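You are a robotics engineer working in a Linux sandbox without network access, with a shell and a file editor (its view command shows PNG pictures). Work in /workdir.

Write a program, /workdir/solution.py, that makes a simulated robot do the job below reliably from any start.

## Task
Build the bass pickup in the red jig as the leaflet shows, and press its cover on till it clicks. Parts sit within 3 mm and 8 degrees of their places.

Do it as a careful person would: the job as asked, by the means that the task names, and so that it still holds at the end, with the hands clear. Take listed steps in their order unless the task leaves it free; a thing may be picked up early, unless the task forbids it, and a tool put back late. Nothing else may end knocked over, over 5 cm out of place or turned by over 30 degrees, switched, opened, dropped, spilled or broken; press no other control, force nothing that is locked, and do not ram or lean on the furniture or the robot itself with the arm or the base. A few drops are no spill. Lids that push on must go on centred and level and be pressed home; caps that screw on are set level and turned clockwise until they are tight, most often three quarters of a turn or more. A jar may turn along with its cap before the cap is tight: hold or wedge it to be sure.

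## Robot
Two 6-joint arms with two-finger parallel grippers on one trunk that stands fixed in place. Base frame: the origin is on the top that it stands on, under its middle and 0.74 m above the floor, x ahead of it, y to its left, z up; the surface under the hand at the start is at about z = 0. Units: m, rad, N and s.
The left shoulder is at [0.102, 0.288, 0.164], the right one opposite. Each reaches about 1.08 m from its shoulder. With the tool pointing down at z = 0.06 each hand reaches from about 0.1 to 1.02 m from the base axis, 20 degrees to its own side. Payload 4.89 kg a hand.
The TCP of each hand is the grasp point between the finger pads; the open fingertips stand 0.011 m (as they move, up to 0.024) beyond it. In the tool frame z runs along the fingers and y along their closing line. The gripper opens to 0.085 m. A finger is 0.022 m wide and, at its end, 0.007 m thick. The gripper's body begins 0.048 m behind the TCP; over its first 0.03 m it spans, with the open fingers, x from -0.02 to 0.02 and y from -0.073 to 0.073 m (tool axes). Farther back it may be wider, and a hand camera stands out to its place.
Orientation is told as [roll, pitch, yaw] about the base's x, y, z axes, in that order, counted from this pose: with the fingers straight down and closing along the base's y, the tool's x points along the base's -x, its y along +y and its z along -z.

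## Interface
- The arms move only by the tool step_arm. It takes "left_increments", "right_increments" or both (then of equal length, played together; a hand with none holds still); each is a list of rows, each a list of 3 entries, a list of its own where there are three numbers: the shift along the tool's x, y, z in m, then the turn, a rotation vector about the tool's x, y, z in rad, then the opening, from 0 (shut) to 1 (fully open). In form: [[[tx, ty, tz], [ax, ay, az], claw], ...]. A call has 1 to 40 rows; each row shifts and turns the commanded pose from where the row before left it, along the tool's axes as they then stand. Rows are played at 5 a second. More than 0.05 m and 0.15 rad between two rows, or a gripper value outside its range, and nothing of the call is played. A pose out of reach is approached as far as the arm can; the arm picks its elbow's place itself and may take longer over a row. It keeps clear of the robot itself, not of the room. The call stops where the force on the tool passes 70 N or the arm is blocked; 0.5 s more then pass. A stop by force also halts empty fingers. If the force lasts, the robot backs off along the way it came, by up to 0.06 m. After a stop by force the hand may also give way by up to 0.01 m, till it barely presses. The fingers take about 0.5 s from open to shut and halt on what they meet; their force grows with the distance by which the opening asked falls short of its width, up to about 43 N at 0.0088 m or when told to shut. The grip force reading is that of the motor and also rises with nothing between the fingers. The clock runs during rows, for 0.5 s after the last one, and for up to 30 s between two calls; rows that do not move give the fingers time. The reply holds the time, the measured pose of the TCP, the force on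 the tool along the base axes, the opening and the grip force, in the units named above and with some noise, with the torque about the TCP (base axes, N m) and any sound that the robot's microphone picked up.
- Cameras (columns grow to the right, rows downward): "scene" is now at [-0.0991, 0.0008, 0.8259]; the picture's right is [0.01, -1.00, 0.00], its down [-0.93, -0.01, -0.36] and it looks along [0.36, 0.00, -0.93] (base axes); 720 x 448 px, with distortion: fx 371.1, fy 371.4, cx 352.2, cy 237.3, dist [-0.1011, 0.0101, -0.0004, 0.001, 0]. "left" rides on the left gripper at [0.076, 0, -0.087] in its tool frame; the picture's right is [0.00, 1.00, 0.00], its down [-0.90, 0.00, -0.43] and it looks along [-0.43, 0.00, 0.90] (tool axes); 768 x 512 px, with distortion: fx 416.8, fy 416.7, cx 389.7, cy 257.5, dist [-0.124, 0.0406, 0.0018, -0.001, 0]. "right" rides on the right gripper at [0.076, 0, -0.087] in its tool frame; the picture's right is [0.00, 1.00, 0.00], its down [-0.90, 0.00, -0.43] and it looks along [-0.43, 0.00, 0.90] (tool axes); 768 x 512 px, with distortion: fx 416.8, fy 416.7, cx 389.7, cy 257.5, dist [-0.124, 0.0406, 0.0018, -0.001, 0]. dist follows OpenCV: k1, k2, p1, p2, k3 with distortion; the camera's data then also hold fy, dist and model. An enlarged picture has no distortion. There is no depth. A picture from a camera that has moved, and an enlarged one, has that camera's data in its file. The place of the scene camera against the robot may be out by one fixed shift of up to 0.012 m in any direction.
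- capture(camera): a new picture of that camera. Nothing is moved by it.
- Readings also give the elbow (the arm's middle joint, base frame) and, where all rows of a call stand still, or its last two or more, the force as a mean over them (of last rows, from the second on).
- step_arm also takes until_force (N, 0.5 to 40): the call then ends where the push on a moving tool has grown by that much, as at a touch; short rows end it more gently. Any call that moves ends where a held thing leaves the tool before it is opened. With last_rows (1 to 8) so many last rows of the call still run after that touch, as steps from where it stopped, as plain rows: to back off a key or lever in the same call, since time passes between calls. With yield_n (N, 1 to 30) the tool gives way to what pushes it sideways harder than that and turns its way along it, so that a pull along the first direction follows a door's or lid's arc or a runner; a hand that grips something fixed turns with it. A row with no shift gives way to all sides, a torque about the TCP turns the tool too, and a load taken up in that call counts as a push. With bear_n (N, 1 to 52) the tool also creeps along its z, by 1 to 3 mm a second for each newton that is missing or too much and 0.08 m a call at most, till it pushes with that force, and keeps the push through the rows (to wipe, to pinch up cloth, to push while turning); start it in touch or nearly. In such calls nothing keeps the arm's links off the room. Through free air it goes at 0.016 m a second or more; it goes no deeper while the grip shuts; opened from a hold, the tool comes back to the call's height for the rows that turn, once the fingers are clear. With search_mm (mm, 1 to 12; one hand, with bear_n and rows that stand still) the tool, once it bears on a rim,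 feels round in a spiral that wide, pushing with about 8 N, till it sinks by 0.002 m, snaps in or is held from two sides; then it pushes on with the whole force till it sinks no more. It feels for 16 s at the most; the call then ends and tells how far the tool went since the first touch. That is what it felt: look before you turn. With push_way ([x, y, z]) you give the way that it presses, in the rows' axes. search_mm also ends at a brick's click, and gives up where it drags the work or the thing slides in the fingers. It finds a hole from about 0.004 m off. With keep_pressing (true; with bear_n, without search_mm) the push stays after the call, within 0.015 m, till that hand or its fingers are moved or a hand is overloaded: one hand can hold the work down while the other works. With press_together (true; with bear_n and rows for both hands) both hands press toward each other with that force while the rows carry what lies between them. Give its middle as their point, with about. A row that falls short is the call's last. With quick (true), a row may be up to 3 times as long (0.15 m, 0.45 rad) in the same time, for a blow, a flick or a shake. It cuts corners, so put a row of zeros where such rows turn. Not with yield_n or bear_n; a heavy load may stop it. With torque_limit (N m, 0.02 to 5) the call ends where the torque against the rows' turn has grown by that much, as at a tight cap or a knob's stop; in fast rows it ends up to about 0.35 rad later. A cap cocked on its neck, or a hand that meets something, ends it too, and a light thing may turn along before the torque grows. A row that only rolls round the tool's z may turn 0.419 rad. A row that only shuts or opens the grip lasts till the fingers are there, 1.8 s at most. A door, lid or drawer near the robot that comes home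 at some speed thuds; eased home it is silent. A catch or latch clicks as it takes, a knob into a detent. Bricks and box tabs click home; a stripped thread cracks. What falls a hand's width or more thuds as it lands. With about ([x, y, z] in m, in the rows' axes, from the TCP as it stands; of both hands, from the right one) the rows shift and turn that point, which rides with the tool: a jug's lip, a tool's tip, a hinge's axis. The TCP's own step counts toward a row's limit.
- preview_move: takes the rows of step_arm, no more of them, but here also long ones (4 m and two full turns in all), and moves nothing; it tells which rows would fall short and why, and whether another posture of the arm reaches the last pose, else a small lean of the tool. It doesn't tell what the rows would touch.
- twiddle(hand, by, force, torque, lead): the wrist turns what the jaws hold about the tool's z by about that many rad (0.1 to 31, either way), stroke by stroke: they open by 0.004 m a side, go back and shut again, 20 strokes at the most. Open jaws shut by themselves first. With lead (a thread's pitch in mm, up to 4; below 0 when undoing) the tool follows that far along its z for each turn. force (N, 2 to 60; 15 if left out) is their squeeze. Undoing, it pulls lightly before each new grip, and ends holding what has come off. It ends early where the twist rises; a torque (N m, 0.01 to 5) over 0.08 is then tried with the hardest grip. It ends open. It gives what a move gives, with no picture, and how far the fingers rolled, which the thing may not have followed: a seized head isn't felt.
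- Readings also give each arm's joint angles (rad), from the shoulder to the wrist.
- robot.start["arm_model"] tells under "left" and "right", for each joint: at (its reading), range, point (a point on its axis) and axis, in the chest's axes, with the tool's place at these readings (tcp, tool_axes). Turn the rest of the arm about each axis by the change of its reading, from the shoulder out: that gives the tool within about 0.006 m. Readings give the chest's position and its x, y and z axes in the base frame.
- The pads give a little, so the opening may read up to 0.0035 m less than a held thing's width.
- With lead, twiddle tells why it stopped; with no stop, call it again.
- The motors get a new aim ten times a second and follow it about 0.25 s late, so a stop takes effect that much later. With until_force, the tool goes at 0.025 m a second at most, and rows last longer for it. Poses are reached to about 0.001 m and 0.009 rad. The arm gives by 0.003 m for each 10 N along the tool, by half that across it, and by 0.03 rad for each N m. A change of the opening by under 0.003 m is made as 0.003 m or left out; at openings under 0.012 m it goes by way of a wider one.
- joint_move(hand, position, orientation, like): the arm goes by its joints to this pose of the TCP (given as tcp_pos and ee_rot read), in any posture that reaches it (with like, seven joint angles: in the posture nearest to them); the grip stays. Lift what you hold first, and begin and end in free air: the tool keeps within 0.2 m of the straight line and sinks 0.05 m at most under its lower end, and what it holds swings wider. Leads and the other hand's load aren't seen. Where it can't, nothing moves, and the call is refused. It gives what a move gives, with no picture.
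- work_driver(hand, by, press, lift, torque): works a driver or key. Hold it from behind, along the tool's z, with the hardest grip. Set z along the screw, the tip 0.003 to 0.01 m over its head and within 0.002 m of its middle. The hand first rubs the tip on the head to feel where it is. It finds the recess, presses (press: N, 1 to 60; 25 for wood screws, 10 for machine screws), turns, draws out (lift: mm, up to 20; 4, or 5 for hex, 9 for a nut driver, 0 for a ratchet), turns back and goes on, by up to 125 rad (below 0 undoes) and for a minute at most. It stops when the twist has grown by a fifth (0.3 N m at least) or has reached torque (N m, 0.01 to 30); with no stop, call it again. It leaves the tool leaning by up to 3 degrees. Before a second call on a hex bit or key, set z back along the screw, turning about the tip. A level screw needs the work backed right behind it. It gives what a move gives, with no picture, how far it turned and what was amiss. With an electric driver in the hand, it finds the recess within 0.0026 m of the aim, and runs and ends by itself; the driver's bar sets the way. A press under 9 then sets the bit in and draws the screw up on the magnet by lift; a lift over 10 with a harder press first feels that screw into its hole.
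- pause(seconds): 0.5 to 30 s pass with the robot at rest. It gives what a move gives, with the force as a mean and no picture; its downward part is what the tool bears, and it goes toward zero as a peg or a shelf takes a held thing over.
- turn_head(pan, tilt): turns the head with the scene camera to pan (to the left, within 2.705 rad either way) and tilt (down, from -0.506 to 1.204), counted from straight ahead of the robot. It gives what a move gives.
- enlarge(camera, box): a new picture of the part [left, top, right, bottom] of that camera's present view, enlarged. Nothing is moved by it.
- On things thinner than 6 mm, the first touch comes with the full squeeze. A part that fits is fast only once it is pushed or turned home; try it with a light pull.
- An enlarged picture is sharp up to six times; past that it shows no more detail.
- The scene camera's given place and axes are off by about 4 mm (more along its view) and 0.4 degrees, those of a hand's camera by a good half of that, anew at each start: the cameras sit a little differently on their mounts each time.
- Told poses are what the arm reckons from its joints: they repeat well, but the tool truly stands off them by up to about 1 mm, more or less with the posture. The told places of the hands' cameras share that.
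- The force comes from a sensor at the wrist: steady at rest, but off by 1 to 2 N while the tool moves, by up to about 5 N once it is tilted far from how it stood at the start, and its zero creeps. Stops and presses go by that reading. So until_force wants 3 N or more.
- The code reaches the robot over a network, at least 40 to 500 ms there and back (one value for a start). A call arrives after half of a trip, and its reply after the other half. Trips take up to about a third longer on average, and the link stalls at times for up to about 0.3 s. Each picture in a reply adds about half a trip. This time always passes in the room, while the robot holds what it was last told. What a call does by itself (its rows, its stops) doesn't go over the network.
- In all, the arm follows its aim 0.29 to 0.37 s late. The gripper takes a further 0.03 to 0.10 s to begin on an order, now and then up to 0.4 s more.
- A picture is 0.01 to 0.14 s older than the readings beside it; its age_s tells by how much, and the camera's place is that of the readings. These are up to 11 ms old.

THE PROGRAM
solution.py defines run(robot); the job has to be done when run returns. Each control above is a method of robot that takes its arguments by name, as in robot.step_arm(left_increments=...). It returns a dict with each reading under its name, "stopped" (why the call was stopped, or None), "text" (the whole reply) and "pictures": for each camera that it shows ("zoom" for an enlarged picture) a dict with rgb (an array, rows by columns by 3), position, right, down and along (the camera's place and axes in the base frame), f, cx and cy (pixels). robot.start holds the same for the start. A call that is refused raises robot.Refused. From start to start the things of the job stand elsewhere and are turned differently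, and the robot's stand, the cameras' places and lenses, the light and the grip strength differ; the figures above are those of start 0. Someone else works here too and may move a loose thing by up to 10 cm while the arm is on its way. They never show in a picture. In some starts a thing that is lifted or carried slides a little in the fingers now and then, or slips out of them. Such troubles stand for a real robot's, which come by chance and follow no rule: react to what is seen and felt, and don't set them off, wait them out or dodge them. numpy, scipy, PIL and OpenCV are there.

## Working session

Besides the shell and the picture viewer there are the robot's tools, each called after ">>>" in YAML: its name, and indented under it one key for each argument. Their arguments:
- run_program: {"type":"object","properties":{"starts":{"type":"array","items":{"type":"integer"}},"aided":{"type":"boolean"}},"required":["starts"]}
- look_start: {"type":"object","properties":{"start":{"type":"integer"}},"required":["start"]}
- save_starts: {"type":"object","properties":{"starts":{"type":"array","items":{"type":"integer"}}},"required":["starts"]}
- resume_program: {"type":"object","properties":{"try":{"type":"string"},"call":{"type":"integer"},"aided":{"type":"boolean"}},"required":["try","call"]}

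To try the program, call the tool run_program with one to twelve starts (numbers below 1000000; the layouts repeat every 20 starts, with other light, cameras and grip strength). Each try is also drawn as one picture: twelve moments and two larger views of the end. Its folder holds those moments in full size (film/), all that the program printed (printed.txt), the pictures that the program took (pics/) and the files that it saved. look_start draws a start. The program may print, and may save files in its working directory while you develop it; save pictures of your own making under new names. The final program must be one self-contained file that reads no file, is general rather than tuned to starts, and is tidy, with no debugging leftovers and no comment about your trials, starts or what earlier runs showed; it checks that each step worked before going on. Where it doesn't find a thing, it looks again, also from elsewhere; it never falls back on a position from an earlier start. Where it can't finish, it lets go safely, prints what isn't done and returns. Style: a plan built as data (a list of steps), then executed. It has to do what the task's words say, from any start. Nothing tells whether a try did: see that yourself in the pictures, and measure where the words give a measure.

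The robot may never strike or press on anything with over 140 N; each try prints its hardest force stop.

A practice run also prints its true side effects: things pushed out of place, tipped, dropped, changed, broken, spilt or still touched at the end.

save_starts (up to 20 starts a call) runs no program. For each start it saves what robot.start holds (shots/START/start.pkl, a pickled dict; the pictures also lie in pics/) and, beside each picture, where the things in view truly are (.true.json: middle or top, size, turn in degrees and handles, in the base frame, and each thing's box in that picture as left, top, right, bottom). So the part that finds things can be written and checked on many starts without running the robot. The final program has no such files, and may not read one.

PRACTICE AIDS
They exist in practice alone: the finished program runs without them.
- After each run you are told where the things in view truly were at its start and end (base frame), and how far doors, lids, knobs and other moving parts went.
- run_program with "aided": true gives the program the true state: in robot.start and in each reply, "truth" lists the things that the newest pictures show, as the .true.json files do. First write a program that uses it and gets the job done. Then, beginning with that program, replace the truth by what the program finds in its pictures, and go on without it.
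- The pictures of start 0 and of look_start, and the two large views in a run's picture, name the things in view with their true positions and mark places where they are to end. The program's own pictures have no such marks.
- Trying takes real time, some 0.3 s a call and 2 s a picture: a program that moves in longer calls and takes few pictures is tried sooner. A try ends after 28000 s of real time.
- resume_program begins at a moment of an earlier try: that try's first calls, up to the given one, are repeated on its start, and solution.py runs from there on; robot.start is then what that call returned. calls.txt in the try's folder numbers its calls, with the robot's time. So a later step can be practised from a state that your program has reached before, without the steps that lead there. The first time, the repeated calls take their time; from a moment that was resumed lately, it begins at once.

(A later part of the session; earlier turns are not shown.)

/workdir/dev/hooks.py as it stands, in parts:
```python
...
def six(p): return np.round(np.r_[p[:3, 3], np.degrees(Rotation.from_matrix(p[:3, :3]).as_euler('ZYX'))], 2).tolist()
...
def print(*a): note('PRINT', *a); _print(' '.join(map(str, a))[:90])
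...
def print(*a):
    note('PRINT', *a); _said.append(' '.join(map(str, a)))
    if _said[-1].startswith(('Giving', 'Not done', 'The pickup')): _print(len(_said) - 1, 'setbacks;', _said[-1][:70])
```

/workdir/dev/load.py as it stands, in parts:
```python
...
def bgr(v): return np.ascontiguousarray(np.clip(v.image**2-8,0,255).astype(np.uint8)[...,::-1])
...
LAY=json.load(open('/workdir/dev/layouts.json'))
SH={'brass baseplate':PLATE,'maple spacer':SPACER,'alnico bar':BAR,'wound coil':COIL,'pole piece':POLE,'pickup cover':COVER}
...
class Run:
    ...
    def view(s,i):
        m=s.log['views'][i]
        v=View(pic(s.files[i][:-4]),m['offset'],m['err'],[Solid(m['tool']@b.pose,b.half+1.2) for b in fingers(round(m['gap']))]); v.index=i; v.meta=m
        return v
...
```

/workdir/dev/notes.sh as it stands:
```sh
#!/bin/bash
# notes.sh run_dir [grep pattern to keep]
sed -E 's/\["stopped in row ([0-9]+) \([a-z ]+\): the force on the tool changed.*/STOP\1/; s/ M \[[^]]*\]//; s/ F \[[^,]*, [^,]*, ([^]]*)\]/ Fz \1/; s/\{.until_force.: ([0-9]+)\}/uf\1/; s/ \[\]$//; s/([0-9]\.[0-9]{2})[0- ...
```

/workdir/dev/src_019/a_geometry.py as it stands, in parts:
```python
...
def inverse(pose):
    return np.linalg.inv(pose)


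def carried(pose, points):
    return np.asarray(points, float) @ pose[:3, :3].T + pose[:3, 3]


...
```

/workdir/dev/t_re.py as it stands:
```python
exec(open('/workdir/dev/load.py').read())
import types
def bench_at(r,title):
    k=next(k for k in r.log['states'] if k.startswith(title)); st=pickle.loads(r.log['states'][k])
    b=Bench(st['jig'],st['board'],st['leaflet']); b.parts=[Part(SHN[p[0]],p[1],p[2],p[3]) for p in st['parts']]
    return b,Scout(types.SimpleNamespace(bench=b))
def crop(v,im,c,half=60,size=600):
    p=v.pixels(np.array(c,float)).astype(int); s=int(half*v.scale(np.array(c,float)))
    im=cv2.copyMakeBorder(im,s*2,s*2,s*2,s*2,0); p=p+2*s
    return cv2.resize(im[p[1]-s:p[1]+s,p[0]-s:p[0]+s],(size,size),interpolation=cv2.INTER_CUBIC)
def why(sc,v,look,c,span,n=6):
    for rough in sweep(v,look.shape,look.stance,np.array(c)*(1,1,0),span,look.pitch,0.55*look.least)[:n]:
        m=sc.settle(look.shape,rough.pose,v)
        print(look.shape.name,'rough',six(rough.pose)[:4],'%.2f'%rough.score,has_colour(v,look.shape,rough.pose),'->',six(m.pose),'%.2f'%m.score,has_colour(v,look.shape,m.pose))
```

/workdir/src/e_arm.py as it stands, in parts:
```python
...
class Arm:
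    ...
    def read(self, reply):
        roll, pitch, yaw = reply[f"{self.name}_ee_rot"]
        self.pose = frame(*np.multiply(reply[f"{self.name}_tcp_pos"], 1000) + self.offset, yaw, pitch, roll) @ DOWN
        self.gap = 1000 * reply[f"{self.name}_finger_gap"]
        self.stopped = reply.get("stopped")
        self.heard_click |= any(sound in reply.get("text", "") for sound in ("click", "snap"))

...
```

View /workdir/dev/m.png

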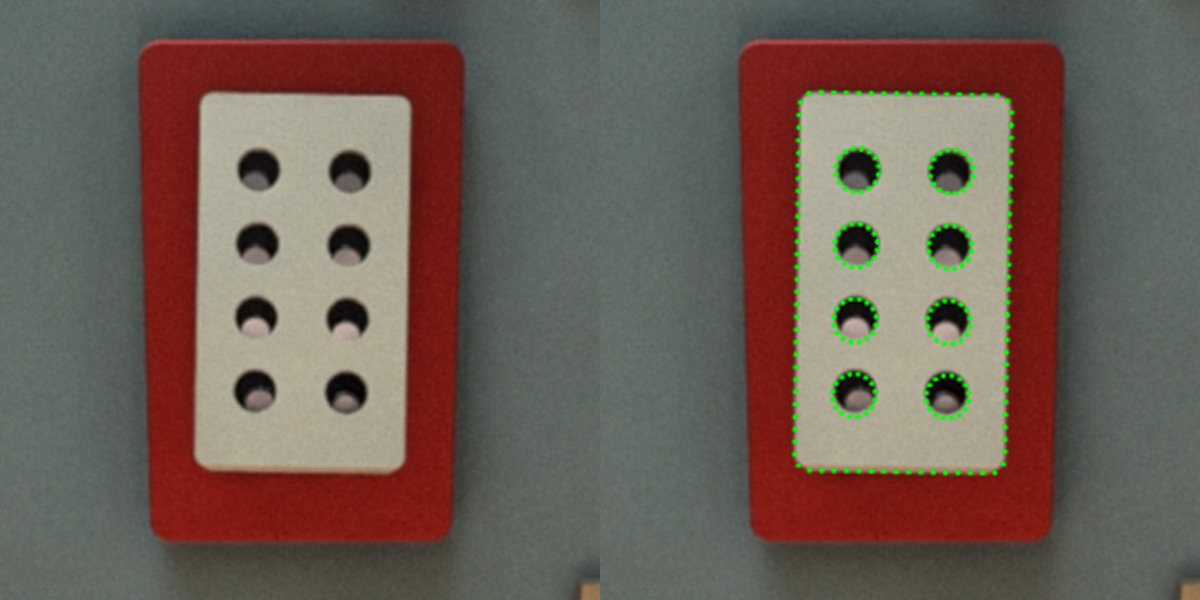

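```bash
cd /workdir; W=190 dev/notes.sh runs/023_start60 | grep -v "  call\|  fit" | sed -n '/STEP front coil/,$p' | head -70; echo; W=190 dev/notes.sh runs/023_start64 | grep -v "  call\|  fit" | sed -n '/STEP alnico/,$p' | head -70
```

```text
 236  449.8 ==== STEP front coil onto its pins
 242  465.1 approach True v48 coil [311.09,-84.9,15.06,89.93,0.01,-0.0] 0.87 right w23 open35 tilt0 hold[0.0,0.0,20.78]
 247  474.0 take gap 22.8
 249  476.8 INJECT drop coil [281.54,65.16,61.55,90.18,0.11,0.17]
 251  480.0 fetch SETBACK the coil slipped out
 251  480.0 PRINT front coil onto its pins: the coil slipped out
 259  498.5 search [270.  90.  16.] (110,)  v50
 265  515.0 approach True v51 coil [403.26,-109.05,11.32,89.46,0.01,29.82] 0.73 right w23 open28 tilt32 hold[6.06,0.0,25.99]
 270  523.9 take gap 22.8
 276  534.3 set_down [361.17,-90.27,15.0,89.94,0.0,0.0]
 279  537.6 approach True v53 coil [361.74,-90.05,15.1,90.08,-0.0,0.0] 0.87 right w23 open35 tilt0 hold[0.0,0.0,20.78]
 284  546.6 take gap 23.2
 324  629.8 insert SETBACK the coil does not enter
 324  629.8 PRINT front coil onto its pins: the coil does not enter
 332  643.5 set_down [361.17,-90.27,15.0,89.94,0.0,0.0]
 340  659.8 search [271.  88.  16.] (110,)  v58
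 344  671.4 approach True v59 coil [278.72,65.48,42.4,108.41,12.47,4.36] 0.52 left w23 open35 tilt13 hold[0.0,0.0,20.78]
 348  679.6 take SETBACK the fingers did not close on the coil
 348  679.6 fetch SETBACK the fingers did not close on the coil
 348  679.6 PRINT front coil onto its pins: the fingers did not close on the coil
 356  690.3 search [281.  66.  16.] (110,)  v61
 362  705.4 approach True v62 coil [361.02,-90.18,15.09,90.1,-0.0,0.0] 0.87 right w23 open35 tilt0 hold[0.0,0.0,20.78]
 367  714.3 take gap 22.8
 370  718.1 follow_jig SETBACK the jig is not where it was
 370  718.1 line_up SETBACK the jig is not where it was
 370  718.1 insert SETBACK the jig is not where it was
 370  718.1 PRINT front coil onto its pins: the jig is not where it was
 378  732.0 set_down [321.21,-50.22,15.0,89.94,0.0,0.0]
 386  748.7 search [269.  88.  16.] (110,)  v66
 390  760.8 approach False v67 coil [271.51,78.85,41.49,97.49,9.4,-29.55] 0.62 left w23 open35 tilt31 hold[0.0,0.0,20.78]
 393  765.8 approach True v68 coil [271.67,79.22,40.98,97.34,8.7,-31.43] 0.66 left w23 open35 tilt32 hold[0.0,0.0,20.78]
 398  774.9 INJECT drop coil [271.73,79.83,72.62,97.29,8.77,-31.51]
 400  777.6 take SETBACK the coil slipped out
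 400  777.6 fetch SETBACK the coil slipped out
 400  777.6 PRINT front coil onto its pins: the coil slipped out
 406  784.6 search [274.  79.  16.] (110,)  v70
 410  792.2 approach True v71 coil [321.09,-50.47,15.07,90.01,0.0,-0.0] 0.83 left w23 open35 tilt0 hold[0.0,0.0,20.78]
 415  801.4 take gap 22.8
 417  803.0 INJECT drop coil [321.14,-50.57,58.85,89.9,0.0,-0.06]
 419  806.0 fetch SETBACK the coil slipped out
 419  806.0 PRINT front coil onto its pins: the coil slipped out
 425  813.9 search [315. -26.  16.] (110,)  v73
 429  820.8 approach True v74 coil [321.97,-50.7,15.03,90.15,0.02,-0.0] 0.83 left w23 open35 tilt0 hold[0.0,0.0,20.78]
 434  829.7 take gap 22.8
 474  912.1 insert SETBACK the coil does not enter
 474  912.1 PRINT front coil onto its pins: the coil does not enter
 482  925.4 set_down [321.21,-50.22,15.0,89.94,0.0,0.0]
 488  935.5 search [266.  88.  16.] (110,)  v79
 495  951.4 search [267.  75.  40.] (125,)  v81
 495  951.4 approach False v81 coil [267.87,74.5,39.57,110.09,12.72,3.52] 0.55 left w23 open35 tilt13 hold[0.0,0.0,20.78]
 499  963.0 approach True v82 coil [268.69,74.89,39.37,110.15,10.91,-15.79] 0.84 left w23 open35 tilt19 hold[0.0,0.0,20.78]
 504  972.1 take gap 23.2
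 506  974.1 INJECT drop coil [305.99,76.6,64.66,102.31,3.9,-10.71]
 508  977.3 set_down SETBACK the coil slipped out
 508  977.3 fetch SETBACK the coil slipped out
 508  977.3 PRINT front coil onto its pins: the coil slipped out
 508  977.3 PRINT Giving up: 8 attempts have failed.
 510  983.5 PRINT Not done: front coil onto its pins; rear coil onto its pins; pole piece 1 into the front coil; pole piece 2 into the front coil; pole piece 3 into the front coil; pole piec

 228  391.4 ==== STEP alnico bar between the ribs
 232  400.4 approach True v48 alnico bar [239.79,149.79,19.72,90.03,0.03,-0.0] 0.88 left w13 open25 tilt0 hold[0.0,0.0,22.33]
 237  408.3 take gap 12.9
 239  410.1 INJECT drop alnico bar [278.08,108.39,61.8,90.3,0.0,0.23]
 241  413.0 fetch SETBACK the alnico bar slipped out
 241  413.0 PRINT alnico bar between the ribs: the alnico bar slipped out
 247  418.3 search [296.  86.  16.] (110,)  v50
 251  426.1 approach False v51 alnico bar [251.4,103.53,13.35,89.76,-1.19,33.82] 0.88 left w68 open80 tilt45 hold[0.0,7.55,16.31]
 254  429.6 approach True v52 alnico bar [251.06,103.7,13.28,89.81,0.57,33.38] 0.90 left w68 open80 tilt45 hold[0.0,7.55,16.31]
 259  437.9 take gap 68.0
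 261  439.4 INJECT drop alnico bar [251.36,103.77,70.07,89.64,0.45,33.52]
 263  441.8 set_down SETBACK the alnico bar slipped out
 263  441.8 fetch SETBACK the alnico bar slipped out
 263  441.8 PRINT alnico bar between the ribs: the alnico bar slipped out
 269  448.1 search [236. 104.  16.] (110,)  v54
 276  459.3 search [248. 104.  16.] (125,)  v56
 276  459.3 approach False v56 alnico bar [246.22,103.12,14.8,79.38,1.13,32.97] 0.62 left w13 open25 tilt33 hold[0.0,0.0,22.33]
 284  478.4 search [248. 103.  15.] (125,)  v58
 284  478.4 approach False v58 alnico bar [251.86,104.03,14.83,79.15,-0.25,-1.08] 0.72 left w68 open80 tilt10 hold[0.0,7.55,16.31]
 289  492.4 approach False v59 alnico bar [246.16,103.88,15.12,79.25,-0.57,28.21] 0.62 left w13 open25 tilt28 hold[0.0,0.0,22.33]
 293  500.6 approach False v60 alnico bar [247.58,102.81,15.4,80.22,-12.49,0.42] 0.75 left w68 open80 tilt17 hold[0.0,7.55,16.31]
 300  512.8 search [248. 103.  15.] (125,)  v62
 300  512.8 approach False v62 alnico bar [247.07,101.71,16.03,79.32,2.37,0.72] 0.61 left w13 open25 tilt2 hold[0.0,0.0,22.33]
 303  519.6 search [140. 209.  16.] () {'lean': 0.0} v63
 306  523.4 search [310. 209.  16.] () {'lean': 0.0} v64
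 309  527.3 search [480. 209.  16.] () {'lean': 0.0} v65
 312  531.6 search [480.  39.  16.] () {'lean': 0.0} v66
 315  535.1 search [310.  39.  16.] () {'lean': 0.0} v67
 318  539.1 search [140.  39.  16.] () {'lean': 0.0} v68
 323  552.1 search [ 140. -131.   16.] () {'lean': 0.0} v69
 326  556.4 search [ 310. -131.   16.] () {'lean': 0.0} v70
 329  561.1 search [ 480. -131.   16.] () {'lean': 0.0} v71
 332  566.1 search [ 480. -301.   16.] () {'lean': 0.0} v72
 335  569.8 search [ 310. -301.   16.] () {'lean': 0.0} v73
 338  574.3 search [ 140. -301.   16.] () {'lean': 0.0} v74
 341  580.1 search [395. -46.  16.] () {'lean': 0.0} v75
 344  584.1 search [225. -46.  16.] () {'lean': 0.0} v76
 347  588.2 search [ 55. -46.  16.] () {'lean': 0.0} v77
 350  593.9 search [ 395. -216.   16.] () {'lean': 0.0} v78
 353  598.7 search [ 225. -216.   16.] () {'lean': 0.0} v79
 356  603.4 search [  55. -216.   16.] () {'lean': 0.0} v80
 359  610.0 search [ 565. -216.   16.] () {'lean': 0.0} v81
 362  614.3 search [ 395. -386.   16.] () {'lean': 0.0} v82
 365  618.1 search [ 225. -386.   16.] () {'lean': 0.0} v83
 368  621.5 search [  55. -386.   16.] () {'lean': 0.0} v84
 371  627.5 search [ 565. -386.   16.] () {'lean': 0.0} v85
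 376  638.1 search [395. 124.  16.] () {'lean': 0.0} v86
 379  642.1 search [225. 124.  16.] () {'lean': 0.0} v87
 382  646.1 search [ 55. 124.  16.] () {'lean': 0.0} v88
 385  652.0 search [395. 294.  16.] () {'lean': 0.0} v89
 388  656.3 search [225. 294.  16.] () {'lean': 0.0} v90
 389  656.3   PREVIEW left hand would fall short: row 9 (row 9: the arm would meet the robot's body; short by 0.006 m and 0.0 rad; no clear posture reaches the last pose from here; it does w
 390  656.3   PREVIEW left hand would fall short: row 9 (row 9: the arm would meet the robot's body; short by 0.006 m and 0.0 rad; no clear posture reaches the last pose from here; it does w
 391  656.3   PREVIEW left hand would fall short: row 10 (row 10: the arm would meet the robot's body; short by 0.007 m and 0.0 rad; no clear posture reaches the last pose from here; it does
 394  660.8 search [ 55. 294.  16.] () {'lean': 0.0} v91
 397  667.2 search [395. 464.  16.] () {'lean': 0.0} v92
 400  671.0 search [225. 464.  16.] () {'lean': 0.0} v93
 403  675.0 search [ 55. 464.  16.] () {'lean': 0.0} v94
 408  682.9 search [ 395. -556.   16.] () {'lean': 0.0} v95
 411  687.4 search [ 225. -556.   16.] () {'lean': 0.0} v96
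 414  691.9 search [  55. -556.   16.] () {'lean': 0.0} v97
 417  701.5 search [ 565. -556.   16.] () {'lean': 0.0} v98
 422  711.0 search [140. 209.  16.] () {'lean': 0.3} v99
 425  714.4 search [310. 209.  16.] () {'lean': 0.3} v100
 428  718.5 search [480. 209.  16.] () {'lean': 0.3} v101
 431  722.8 search [480.  39.  16.] () {'lean': 0.3} v102
 434  726.3 search [310.  39.  16.] () {'lean': 0.3} v103
 437  730.3 search [140.  39.  16.] () {'lean': 0.3} v104
 442  742.8 search [ 140. -131.   16.] () {'lean': 0.3} v105
 445  746.7 search [ 310. -131.   16.] () {'lean': 0.3} v106
```

```bash
cd /workdir; export OMP_NUM_THREADS=1 OPENBLAS_NUM_THREADS=1; cat dev/drops.py; cat > dev/t1.py <<'E'
exec(open('/workdir/dev/t_re.py').read())
ims=[]
r=Run('runs/023_start60'); b,sc=bench_at(r,'front'); c=b.jig[:3,3]
for i in (50,55,58,59): v=r.view(i); ims.append(crop(v,bgr(v),c+(-10,20,15),75 if i!=55 else 60,400))
r=Run('runs/023_start64'); b,sc=bench_at(r,'alnico'); c=np.array([246,104,14])
for i in (54,55,57,59): v=r.view(i); ims.append(crop(v,bgr(v),c,55,400))
cv2.imwrite('dev/m.png',np.vstack([np.hstack(ims[:4]),np.hstack(ims[4:])]))
E
python3 dev/t1.py
```

```text
# ---- practice only: lets go of a carried part now and then, to exercise the recovery
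DROP_P = 0.25
_dice = {}
_play = Arm.play
def _faulty_play(self, poses, **options):
    if 'r' not in _dice: _dice['r'] = np.random.default_rng(int(np.asarray(self.optics['rgb'], np.int64).sum()) % 100000)
    r = _dice['r']
    if self.load is not None and self.has_load() and not options and LOG.get('tag') in ('take', 'fetch', 'set_down') and len(poses) > 4 and not getattr(self.load, 'safe', False):
        p = DROP_P * (0.3 if LOG.get('tag') == 'take' else 0.7 if len(poses) > 7 else 0) * (1.0 if self.load.part.shape is POLE else 1.5)
        if r.random() < p:
            k = len(poses) - 1 if LOG.get('tag') == 'take' else int(r.integers(2, len(poses)))
            if _play(self, poses[:k]):
                w = self.width; note('INJECT drop', self.load.part.shape.name, six(self.pose @ self.load.pose))
                self.width = self.load.width + 5; _play(self, poses[k:k + 1]); self.width = w; _play(self, [self.aim] * 2)
            self.aim = self.pose
            return False
    return _play(self, poses, **options)
Arm.play = _faulty_play
```

View /workdir/dev/m.png

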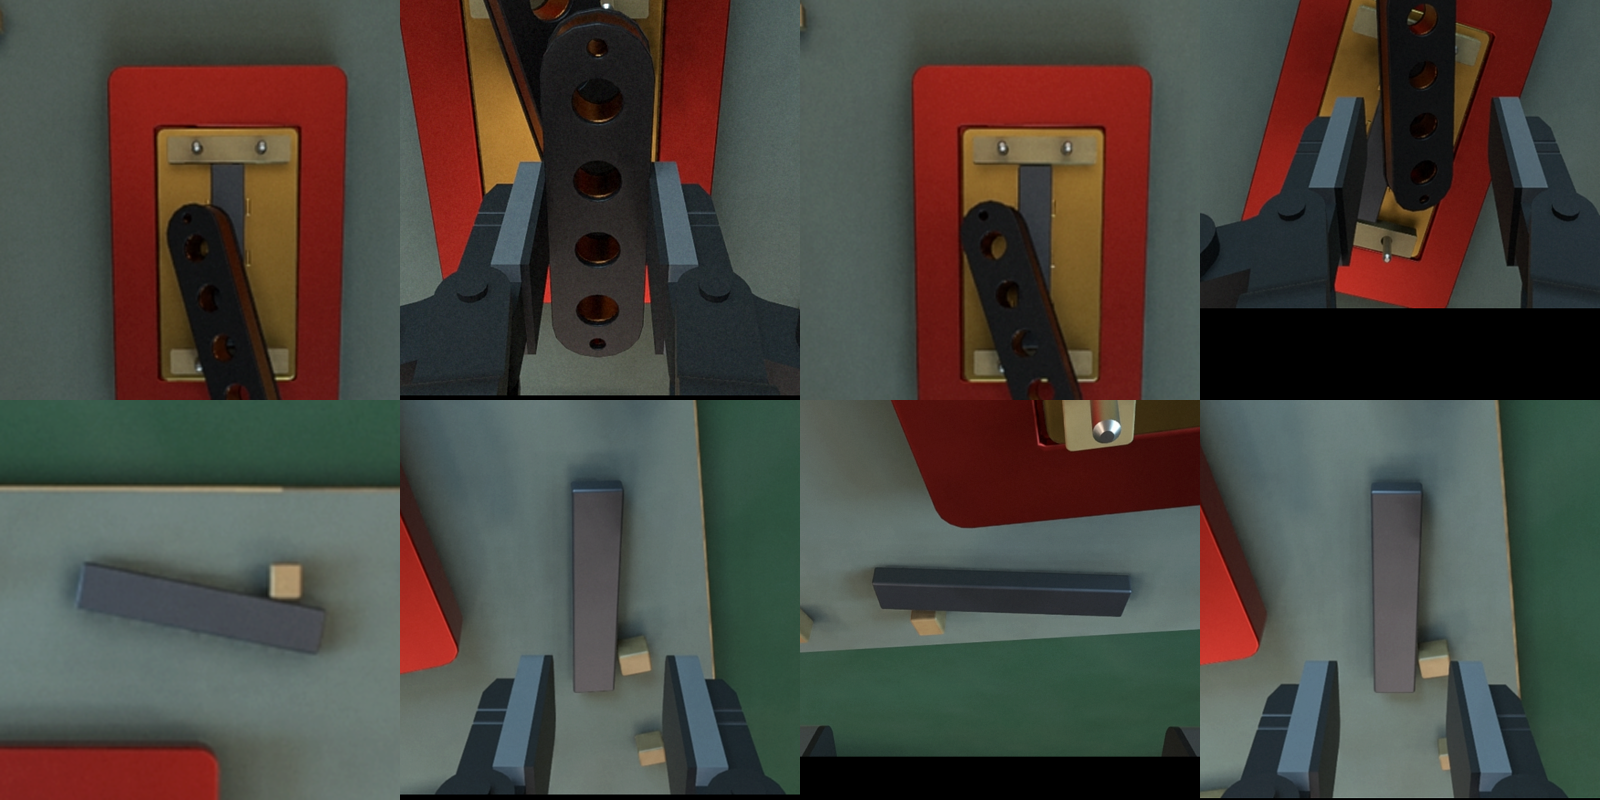

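```bash
cd /workdir; for s in 61 67; do echo == $s; W=170 dev/notes.sh runs/023_start$s | grep -v "  call\|  fit\|PREVIEW\|lean\|PRINT" | sed -n '/STEP pole piece 1 into the front/,$p' | grep -v "approach True\|take gap\|is_in_seat True\|height_felt" | head -48; done
```

```text
== 61
 311  533.1 ==== STEP pole piece 1 into the front coil
 336  574.0 ==== STEP pole piece 2 into the front coil
 345  592.7 take SETBACK the pole piece slipped out
 345  592.7 fetch SETBACK the pole piece slipped out
 351  598.9 search [223. -36.  16.] (110,)  v73
 360  618.3 INJECT drop pole piece [125.75,-88.75,42.98,-0.05,-0.11,0.11]
 362  621.0 take SETBACK the pole piece slipped out
 362  621.0 fetch SETBACK the pole piece slipped out
 368  629.7 search [126. -89.  16.] (110,)  v76
 393  667.8 ==== STEP pole piece 3 into the front coil
 404  686.8 INJECT drop pole piece [316.57,-3.94,86.78,37.38,-0.04,0.16]
 406  689.8 fetch SETBACK the pole piece slipped out
 412  697.1 search [318.  23.  16.] (110,)  v84
 437  736.5 ==== STEP pole piece 4 into the front coil
 462  772.6 ==== STEP pole piece 1 into the rear coil
 471  789.6 take SETBACK the pole piece slipped out
 471  789.6 fetch SETBACK the pole piece slipped out
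 477  798.4 search [ 128. -212.   16.] (110,)  v97
 502  840.5 ==== STEP pole piece 2 into the rear coil
 513  860.8 INJECT drop pole piece [194.8,-135.42,102.87,0.14,-0.22,0.06]
 515  863.9 fetch SETBACK the pole piece slipped out
 521  870.9 search [ 214. -116.   16.] (110,)  v105
 537  901.7 set_down [189.05,-39.86,4.75,89.95,90.0,0.0]
 554  943.5 set_down [249.08,0.09,20.0,134.95,0.0,0.0]
 579  982.2 ==== STEP pole piece 3 into the rear coil
 621 1066.8 set_down [249.07,-19.91,20.0,134.95,0.0,0.0]
 630 1084.1 INJECT drop pole piece [249.06,-19.88,51.88,0.1,0.1,0.06]
 632 1086.7 take SETBACK the pole piece slipped out
 632 1086.7 fetch SETBACK the pole piece slipped out
 638 1093.1 search [249. -20.  16.] (110,)  v126
 663 1130.2 ==== STEP pole piece 4 into the rear coil
 709 1207.4 search [466.  20.   5.] (50,)  v145
 711 1213.2 search [466.  -1.   5.] (50,)  v146
 713 1219.1 search [466.  20.   5.] (50,)  v147
 715 1224.8 search [466.  -1.   5.] (50,)  v148
 717 1230.4 search [466.  20.   5.] (50,)  v149
 719 1236.3 search [466.  -1.   5.] (50,)  v150
 721 1242.2 search [466.  20.   5.] (50,)  v151
 723 1247.9 search [466.  -1.   5.] (50,)  v152
 723 1247.9 fetch SETBACK no pole piece can be taken
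 731 1257.7 search [469.  38.  16.] (110,)  v154
 808 1372.5 search [ 204. -575.    5.] (125,)  v177
 808 1372.5 approach False v177 pole piece [203.89,-574.97,4.75,87.05,90.0,0.1] 0.43 right w9.5 open21.5 tilt46 hold[-20.87,0.0,-15.66]
 829 1411.2 search [239. 134.  20.] (125,)  v183
 829 1411.2 approach False v183 pole piece [239.2,134.33,19.99,-0.0,0.0,-0.0] 0.52 left w9.5 open21.5 tilt0 hold[0.0,0.0,24.15]
 848 1444.0 search [206.  26.   5.] (125,)  v189
 848 1444.0 approach False v189 pole piece [206.34,25.98,4.77,90.15,90.0,-0.77] 0.42 left w22 open34 tilt0 hold[-19.98,8.0,0.0]
 863 1473.0 search [251. -85.  29.] (125,)  v193
== 67
 424  705.3 ==== STEP pole piece 1 into the front coil
 442  744.5 set_down [289.24,-11.03,20.0,134.89,0.0,0.0]
 453  766.3 INJECT drop pole piece [218.63,60.3,59.88,44.92,0.11,0.11]
 455  768.6 fetch SETBACK the pole piece slipped out
 463  785.2 search [219.  60.  16.] (110,)  v83
 470  798.8 search [218.  61.  52.] (125,)  v85
 470  798.8 approach False v85 pole piece [217.5,60.68,52.1,0.0,-0.0,-0.0] 0.71 left w9.5 open21.5 tilt0 hold[0.0,0.0,24.15]
 478  815.1 take SETBACK the fingers did not close on the pole piece
 478  815.1 fetch SETBACK the fingers did not close on the pole piece
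 486  823.7 search [218.  60.  16.] (110,)  v88
 491  837.4 approach SETBACK the right arm stopped on its way
 491  837.4 fetch SETBACK the right arm stopped on its way
 503  859.6 search [ 383. -360.   16.] (110,)  v90
 528  898.8 ==== STEP pole piece 2 into the front coil
 539  924.2 INJECT drop pole piece [195.7,68.59,71.35,-0.24,-0.23,-0.11]
 541  926.9 fetch SETBACK the pole piece slipped out
 549  943.6 search [222.  79.  16.] (110,)  v98
 575  985.0 ==== STEP pole piece 3 into the front coil
 602 1030.2 ==== STEP pole piece 4 into the front coil
 627 1064.7 ==== STEP pole piece 1 into the rear coil
 652 1099.1 ==== STEP pole piece 2 into the rear coil
 659 1113.3 search [ 147. -167.   14.] (125,)  v120
 659 1113.3 approach False v120 pole piece [147.48,-166.87,13.67,-179.7,90.0,-179.74] 0.55 right w22 open34 tilt0 hold[-19.98,-8.0,0.0]
 675 1147.1 set_down [249.17,-50.95,13.75,89.89,90.0,0.0]
 690 1178.2 set_down [249.13,-70.95,20.0,134.89,0.0,180.0]
 715 1214.6 ==== STEP pole piece 3 into the rear coil
 739 1255.1 search [221. 126.  52.] (125,)  v136
 739 1255.1 approach False v136 pole piece [220.62,126.37,52.1,-0.0,-0.0,0.0] 0.46 left w9.5 open21.5 tilt0 hold[0.0,0.0,24.15]
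 756 1295.7 set_down [189.62,189.16,20.0,-135.11,0.0,-180.0]
 781 1330.8 ==== STEP pole piece 4 into the rear coil
 892 1502.5 search [ 222. -525.    5.] (125,)  v178
 892 1502.5 approach False v178 pole piece [222.16,-524.68,4.76,-91.39,90.0,-179.46] 0.47 right w9.5 open21.5 tilt46 hold[-20.87,0.0,-15.66]
 899 1513.8 search [ 169. -529.    5.] (125,)  v180
 899 1513.8 approach False v180 pole piece [168.82,-529.06,4.75,-94.38,90.0,178.86] 0.42 right w9.5 open21.5 tilt46 hold[-20.87,0.0,-15.66]
 914 1547.6 search [ 424. -556.   11.] (125,)  v185
 914 1547.6 approach False v185 pole piece [423.65,-555.98,11.0,-0.0,0.0,-0.0] 0.56 right w9.5 open21.5 tilt34 hold[0.0,13.64,25.43]
 921 1560.0 search [ 392. -596.   11.] (125,)  v187
 921 1560.0 approach False v187 pole piece [392.06,-595.53,10.99,0.0,-0.0,0.0] 0.51 right w9.5 open21.5 tilt60 hold[-9.23,-15.99,19.35]
 928 1571.8 search [ 376. -622.   11.] (125,)  v189
 928 1571.8 approach False v189 pole piece [375.9,-622.17,11.0,-0.0,0.0,-0.0] 0.48 right w9.5 open21.5 tilt0 hold[0.0,0.0,24.15]
 935 1583.4 search [ 322. -676.   11.] (125,)  v191
 935 1583.4 approach False v191 pole piece [322.1,-675.59,11.0,-0.0,-0.0,0.0] 0.49 right w9.5 open21.5 tilt0 hold[0.0,0.0,24.15]
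 942 1594.7 search [ 309. -762.   11.] (125,)  v193
 942 1594.7 approach False v193 pole piece [309.02,-762.4,11.0,-0.0,0.0,-0.0] 0.49 right w9.5 open21.5 tilt0 hold[0.0,0.0,24.15]
 949 1608.4 search [ 305. -790.   11.] (125,)  v195
 949 1608.4 approach False v195 pole piece [305.37,-790.41,11.0,0.0,-0.0,0.0] 0.48 right w9.5 open21.5 tilt0 hold[0.0,0.0,24.15]
 949 1608.4 fetch SETBACK no pole piece can be taken
 961 1636.8 search [ 283. -751.   16.] (110,)  v197
```

```bash
cd /workdir; W=200 dev/notes.sh runs/023_start67 | sed -n '/STEP pole piece 1 into the front/,/STEP pole piece 2 into the front/p' | grep -v "  fit" | head -30;  W=170 dev/notes.sh runs/023_start67 | sed -n '/STEP pole piece 4 into the rear/,$p' | grep -v "  fit\|lean\|search\|PREVIEW" | tail -n +10 | head -30; ls runs/023_start67 | head -20
```

```text
 424  705.3 ==== STEP pole piece 1 into the front coil
 430  723.9 approach True v79 pole piece [151.4,-183.28,4.75,89.95,90.0,0.05] 0.74 right w9.5 open21.5 tilt46 hold[-20.87,0.0,13.66]
 432  727.0   call uf4 z 0.0286 Fz -0.4 gap 0.0216
 435  731.3 take gap 9.3
 440  741.2   call uf3 z 0.034 Fz 1.3 gap 0.0093 STOP7
 442  744.5 set_down [289.24,-11.03,20.0,134.89,0.0,0.0]
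 446  755.1 approach True v81 pole piece [182.61,-196.54,11.02,-0.0,0.0,-0.0] 0.85 right w9.5 open21.5 tilt0 hold[0.0,0.0,24.15]
 448  758.2   call uf4 z 0.0383 Fz 0.0 gap 0.0213
 451  762.4 take gap 9.3
 453  766.3 INJECT drop pole piece [218.63,60.3,59.88,44.92,0.11,0.11]
 455  768.6 fetch SETBACK the pole piece slipped out
 455  768.6 PRINT pole piece 1 into the front coil: the pole piece slipped out
 463  785.2 search [219.  60.  16.] (110,)  v83
 470  798.8 search [218.  61.  52.] (125,)  v85
 470  798.8 approach False v85 pole piece [217.5,60.68,52.1,0.0,-0.0,-0.0] 0.71 left w9.5 open21.5 tilt0 hold[0.0,0.0,24.15]
 474  809.5 approach True v86 pole piece [217.3,60.82,34.17,-0.0,-0.0,-0.01] 0.70 left w9.5 open21.5 tilt0 hold[0.0,0.0,31.75]
 476  812.6   call uf4 z 0.069 Fz 0.0 gap 0.0216
 478  815.1 take SETBACK the fingers did not close on the pole piece
 478  815.1 fetch SETBACK the fingers did not close on the pole piece
 478  815.1 PRINT pole piece 1 into the front coil: the fingers did not close on the pole piece
 486  823.7 search [218.  60.  16.] (110,)  v88
 491  837.4   call {} z 0.2395 Fz -0.6 gap 0.0213 ['heard: thud','stopped in row 9 (left hand): the held thing left the tool; the commanded pose is now the measured one']
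 491  837.4 approach SETBACK the right arm stopped on its way
 491  837.4 fetch SETBACK the right arm stopped on its way
 491  837.4 PRINT pole piece 1 into the front coil: the right arm stopped on its way
 503  859.6 search [ 383. -360.   16.] (110,)  v90
 507  870.0 approach True v91 pole piece [126.82,-199.21,11.0,0.0,0.01,-0.0] 0.85 right w9.5 open21.5 tilt11 hold[-2.4,4.15,23.67]
 509  873.2   call uf4 z 0.0373 Fz -0.4 gap 0.0213
 512  877.3 take gap 9.3
 518  884.9   call uf3 z 0.0727 Fz -0.1 gap 0.0093
 949 1608.4 fetch SETBACK no pole piece can be taken
 949 1608.4 PRINT pole piece 4 into the rear coil: no pole piece can be taken
 968 1653.8 approach False v199 pole piece [295.03,-739.78,11.0,0.0,0.0,-0.0] 0.47 right w9.5 open21.5 tilt0 hold[0.0,0.0,24.15]
 975 1666.3 approach False v201 pole piece [296.19,-713.25,11.0,0.0,0.0,-0.0] 0.48 right w9.5 open21.5 tilt0 hold[0.0,0.0,24.15]
 982 1677.9 approach False v203 pole piece [301.09,-774.87,11.0,0.0,-0.0,-0.0] 0.48 right w9.5 open21.5 tilt0 hold[0.0,0.0,24.15]
 989 1692.2 approach False v205 pole piece [294.78,-748.86,11.0,0.0,-0.0,-0.0] 0.47 right w9.5 open21.5 tilt0 hold[0.0,0.0,24.15]
 996 1704.9 approach False v207 pole piece [301.17,-785.81,11.0,0.0,0.0,0.0] 0.45 right w9.5 open21.5 tilt0 hold[0.0,0.0,24.15]
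1003 1715.8 approach False v209 pole piece [303.25,-798.17,11.0,-0.0,-0.0,0.0] 0.47 right w9.5 open21.5 tilt0 hold[0.0,0.0,24.15]
1010 1728.8 approach False v211 pole piece [310.12,-800.46,11.0,0.0,0.0,-0.0] 0.46 right w9.5 open21.5 tilt0 hold[0.0,0.0,24.15]
1017 1739.8 approach False v213 pole piece [303.41,-755.3,10.99,0.0,0.0,0.0] 0.39 right w9.5 open21.5 tilt0 hold[0.0,0.0,24.15]
1017 1739.8 fetch SETBACK no pole piece can be taken
1017 1739.8 PRINT pole piece 4 into the rear coil: no pole piece can be taken
1036 1784.7 approach False v217 pole piece [287.95,-729.63,11.0,-0.0,-0.0,0.0] 0.45 right w9.5 open21.5 tilt0 hold[0.0,0.0,24.15]
1043 1795.6 approach False v219 pole piece [287.48,-711.25,11.0,-0.0,-0.0,0.0] 0.47 right w9.5 open21.5 tilt0 hold[0.0,0.0,24.15]
1050 1806.9 approach False v221 pole piece [293.99,-704.5,11.0,-0.0,0.0,-0.0] 0.48 right w9.5 open21.5 tilt0 hold[0.0,0.0,24.15]
1057 1818.0 approach False v223 pole piece [300.5,-771.7,11.0,0.0,-0.0,0.0] 0.47 right w9.5 open21.5 tilt0 hold[0.0,0.0,24.15]
1064 1834.1 approach False v225 pole piece [276.32,-671.34,4.76,-80.4,90.0,178.1] 0.45 right w9.5 open21.5 tilt46 hold[-20.87,0.0,-15.66]
1071 1848.3 approach False v227 pole piece [260.44,-604.22,4.75,93.62,90.0,0.34] 0.58 right w9.5 open21.5 tilt46 hold[-20.87,0.0,-15.66]
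1078 1861.5 approach False v229 pole piece [250.98,-560.31,4.74,92.77,90.0,0.35] 0.56 right w9.5 open21.5 tilt46 hold[-20.87,0.0,-15.66]
1085 1875.9 approach False v231 pole piece [278.68,-679.04,11.0,0.0,-0.01,0.0] 0.53 right w9.5 open21.5 tilt23 hold[2.4,4.16,31.79]
1085 1875.9 fetch SETBACK no pole piece can be taken
1085 1875.9 PRINT pole piece 4 into the rear coil: no pole piece can be taken
1104 1918.7 approach False v235 pole piece [288.4,-768.74,11.0,0.0,-0.0,-0.0] 0.46 right w9.5 open21.5 tilt0 hold[0.0,0.0,24.15]
1111 1935.6 approach False v237 pole piece [246.71,-531.47,11.0,-0.0,-0.0,0.0] 0.45 right w9.5 open21.5 tilt11 hold[4.8,0.0,23.67]
1118 1951.6 approach False v239 pole piece [274.55,-648.08,11.0,0.0,-0.0,-0.01] 0.48 right w9.5 open21.5 tilt0 hold[0.0,0.0,24.15]
1125 1963.0 approach False v241 pole piece [283.39,-685.59,11.0,0.0,-0.0,0.0] 0.47 right w9.5 open21.5 tilt0 hold[0.0,0.0,24.15]
1132 1974.6 approach False v243 pole piece [286.45,-697.39,11.0,-0.0,-0.0,0.0] 0.47 right w9.5 open21.5 tilt0 hold[0.0,0.0,24.15]
1139 1987.5 approach False v245 pole piece [293.47,-700.19,11.0,0.0,0.0,0.0] 0.47 right w9.5 open21.5 tilt0 hold[0.0,0.0,24.15]
1146 2001.2 approach False v247 pole piece [306.66,-769.87,11.0,-0.0,0.0,-0.0] 0.51 right w9.5 open21.5 tilt0 hold[0.0,0.0,24.15]
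1153 2012.2 approach False v249 pole piece [292.94,-723.98,11.02,-0.0,0.0,-0.0] 0.41 right w9.5 open21.5 tilt0 hold[0.0,0.0,24.15]
calls.txt
film
film.png
log.pkl
notes.txt
pics
printed.txt
solution.py
```

View /workdir/runs/023_start67/film.png

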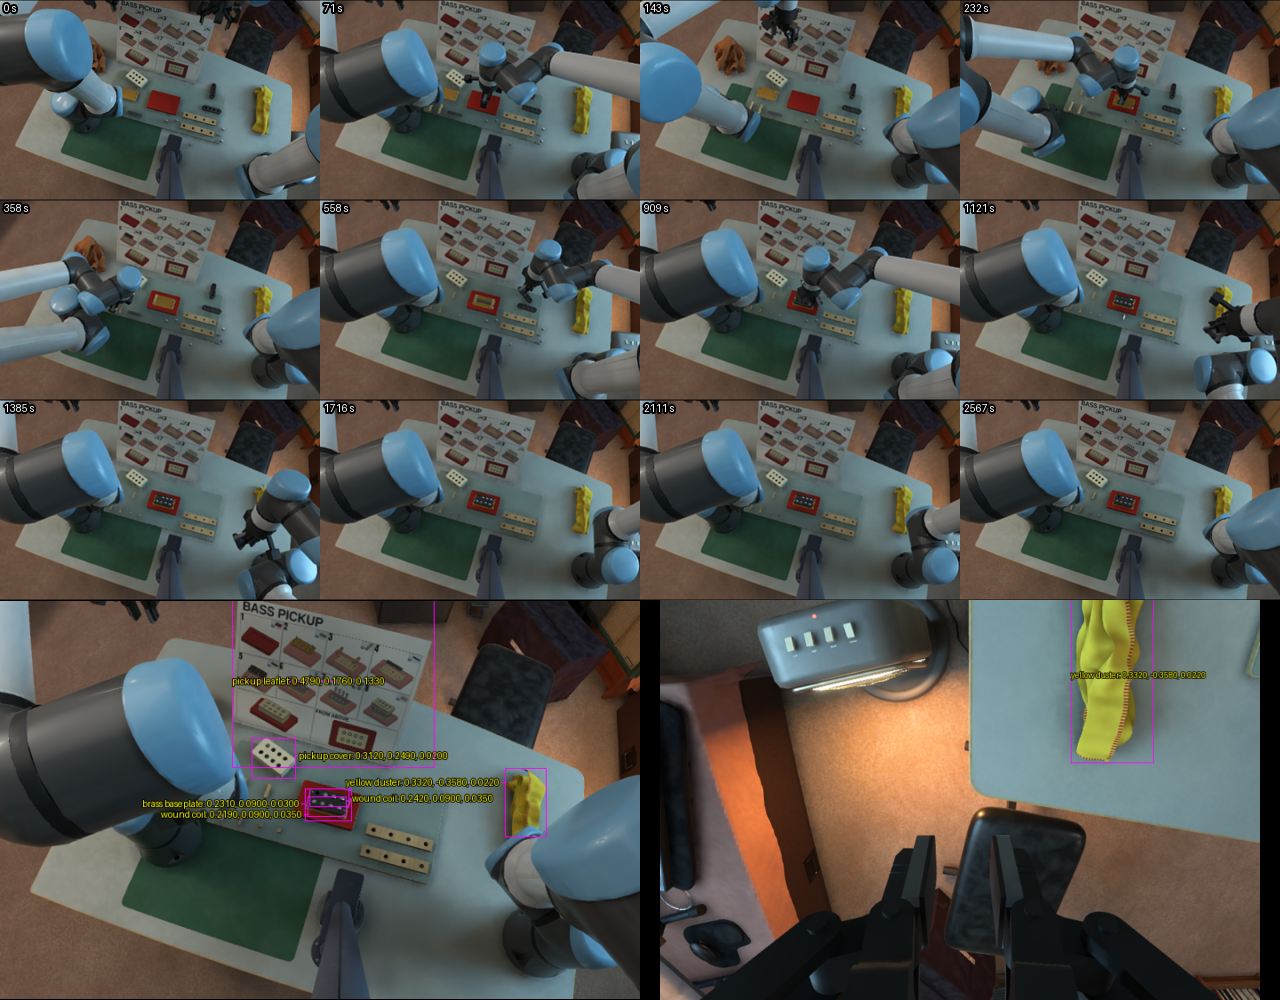

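```bash
cd /workdir; export OMP_NUM_THREADS=1 OPENBLAS_NUM_THREADS=1; cat > dev/t1.py <<'E'
exec(open('/workdir/dev/t_re.py').read())
r=Run('runs/023_start67')
for n,kw,o in r.log['calls']:
    if 474<=n<=493: print(n,kw,o['left_tcp_pos'],o['left_finger_gap'],o['left_grasp_force'],o['left_wrist_force'],o['stopped'])
b,sc=bench_at(r,'pole piece 1 into the front'); c=np.array([218,61,40]); ims=[]
for i in (83,84,86,87,88,89): v=r.view(i); ims.append(crop(v,bgr(v),c,45,400))
cv2.imwrite('dev/m.png',np.vstack([np.hstack(ims[:3]),np.hstack(ims[3:])]))
E
python3 dev/t1.py; cat runs/023_start67/printed.txt
```

```text
475 {} [0.2174, 0.0623, 0.0857] 0.0216 0.0 [-0.1, -0.7, -0.1] None
476 {'until_force': 4} [0.2174, 0.0618, 0.069] 0.0216 0.0 [0.8, 0.0, 0.0] None
477 {} [0.2177, 0.0618, 0.0657] 0.0216 0.1 [-0.2, 0.2, -0.6] None
478 {} [0.2186, 0.0614, 0.0691] 0.0 40.3 [2.5, -1.0, 6.9] None
479 {} [0.2176, 0.0614, 0.0656] 0.0093 20.9 [1.0, 0.1, -0.1] None
480 {} [0.2175, 0.0618, 0.0977] 0.0093 20.9 [-0.2, -0.7, -0.8] None
482 {} [0.203, 0.1341, 0.1617] 0.0093 21.2 [0.0, -0.6, 0.1] None
485 {} [0.1926, 0.1058, 0.2533] 0.0093 21.0 [1.0, -0.2, -0.2] None
488 {} [0.3989, 0.5211, 0.321] 0.0093 20.8 [-0.1, -0.4, -1.4] None
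489 {} [0.3989, 0.521, 0.3209] 0.0093 20.6 [-0.3, -0.2, -1.2] None
491 {} [0.399, 0.521, 0.321] 0.0039 0.0 [-0.3, -0.3, -1.2] stopped in row 9 (left hand): the held thing left the tool; the commanded pose is now the measured one
492 {} [0.399, 0.521, 0.321] 0.0039 0.0 [0.0, -0.4, -1.0] None
493 {} [0.399, 0.521, 0.321] 0.0039 0.0 [-0.2, -0.1, -1.0] None
20 setbacks; Giving up: 8 attempts have failed.
21 setbacks; Not done: pole piece 4 into the rear coil; cover on till it clicks
```

View /workdir/dev/m.png

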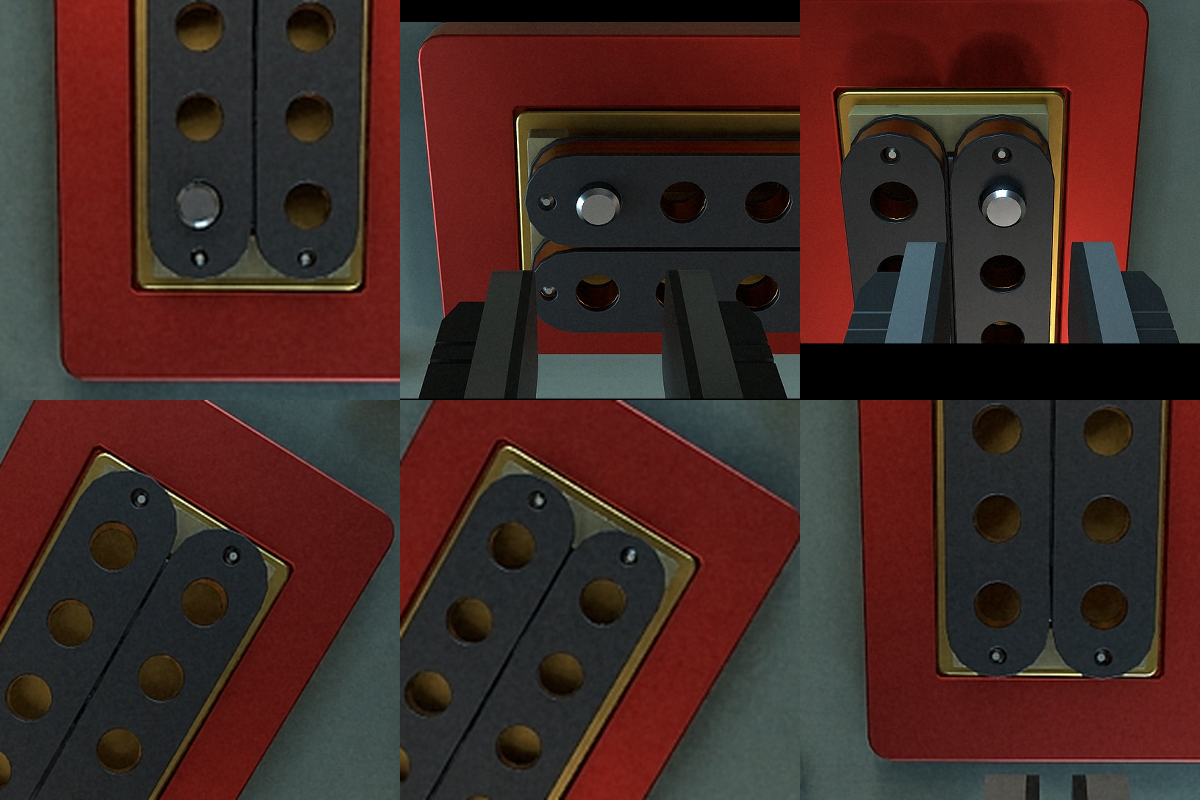

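```bash
cd /workdir; export OMP_NUM_THREADS=1 OPENBLAS_NUM_THREADS=1; W=170 dev/notes.sh runs/023_start56 | grep "INJECT\|slipped\|STEP" | grep -v PRINT| tail -14; cat > dev/t1.py <<'E'
exec(open('/workdir/dev/t_re.py').read())
ims=[]
r=Run('runs/023_start61'); b,sc=bench_at(r,'pole piece 4 into the rear'); c=np.array([466,20,5]); print(six(b.board),six(b.leaflet), carried(inverse(b.board),c))
for i in (145,154): v=r.view(i); ims.append(crop(v,bgr(v),c,70,500))
r=Run('runs/023_start56'); b,sc=bench_at(r,'pole piece 2 into the rear'); c=np.array([270,-135,14]); print(six(b.board), carried(inverse(b.board),c))
for i in (289,283): v=r.view(i); ims.append(crop(v,bgr(v),c,55,500))
cv2.imwrite('dev/m.png',np.vstack([np.hstack(ims[:2]),np.hstack(ims[2:])]))
for k in map(str,range(20)):
    L=LAY[k]; j=next(t for t in L if 'jig' in t['name']); J=np.array(j['centre'])*1e3
    P=np.array([np.array(t['centre'])*1e3-J for t in L if t['name'] in SH]); print(k,J.round(),P.min(0).round()[:2],P.max(0).round()[:2],end=' | ')
E
python3 dev/t1.py
```

```text
 307  549.3 fetch SETBACK the pole piece slipped out
 324  578.4 INJECT drop pole piece [211.15,-124.37,67.78,-0.06,0.11,-0.17]
 326  581.1 fetch SETBACK the pole piece slipped out
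 357  634.5 ==== STEP pole piece 2 into the front coil
 382  674.1 ==== STEP pole piece 3 into the front coil
 393  700.7 set_down SETBACK the pole piece slipped out
 393  700.7 fetch SETBACK the pole piece slipped out
 410  730.7 INJECT drop pole piece [273.96,20.54,78.78,0.1,0.09,-0.15]
 412  733.7 fetch SETBACK the pole piece slipped out
 465  828.7 ==== STEP pole piece 4 into the front coil
 492  892.1 INJECT drop pole piece [320.3,68.9,59.98,-0.16,0.0,-0.23]
 494  895.1 fetch SETBACK the pole piece slipped out
 638 1187.3 ==== STEP pole piece 1 into the rear coil
 722 1370.4 ==== STEP pole piece 2 into the rear coil
[329.11  40.03  16.    89.95   0.     0.  ] [473.25  73.17   0.47  90.38   0.     0.  ] [ -19.92 -136.9   -11.  ]
[331.82  39.43  16.    89.88   0.     0.  ] [-174.56   61.44   -2.  ]
0 [280.  90.  16.] [-243. -348.] [122. 180.] | 1 [330.  40.  16.] [-242. -322.] [ 85. 225.] | 2 [330.  40.  16.] [-196. -331.] [105. 225.] | 3 [280. -60.  16.] [-163. -266.] [ 85. 225.] | 4 [330.  40.  16.] [-208. -361.] [128. 225.] | 5 [330.  40.  16.] [-190. -308.] [171. 225.] | 6 [330.  40.  16.] [-185. -317.] [ 85. 225.] | 7 [230.  90.  16.] [-153. -288.] [123. 180.] | 8 [330. -10.  16.] [ -90. -212.] [133. 180.] | 9 [330.  40.  16.] [-235. -297.] [103. 225.] | 10 [330.  40.  16.] [-252. -295.] [ 85. 225.] | 11 [280.  40.  16.] [-235. -370.] [ 85. 225.] | 12 [330.  40.  16.] [-200. -255.] [106. 225.] | 13 [230.  40.  16.] [-144. -350.] [122. 225.] | 14 [330.  40.  16.] [-218. -300.] [ 98. 225.] | 15 [330. -60.  16.] [-202. -360.] [ 94. 225.] | 16 [330.  40.  16.] [-212. -256.] [ 85. 225.] | 17 [330.  40.  16.] [-258. -289.] [ 87. 225.] | 18 [330. -10.  16.] [-195. -338.] [ 94. 225.] | 19 [280. -10.  16.] [-231. -335.] [142. 225.] | 
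```

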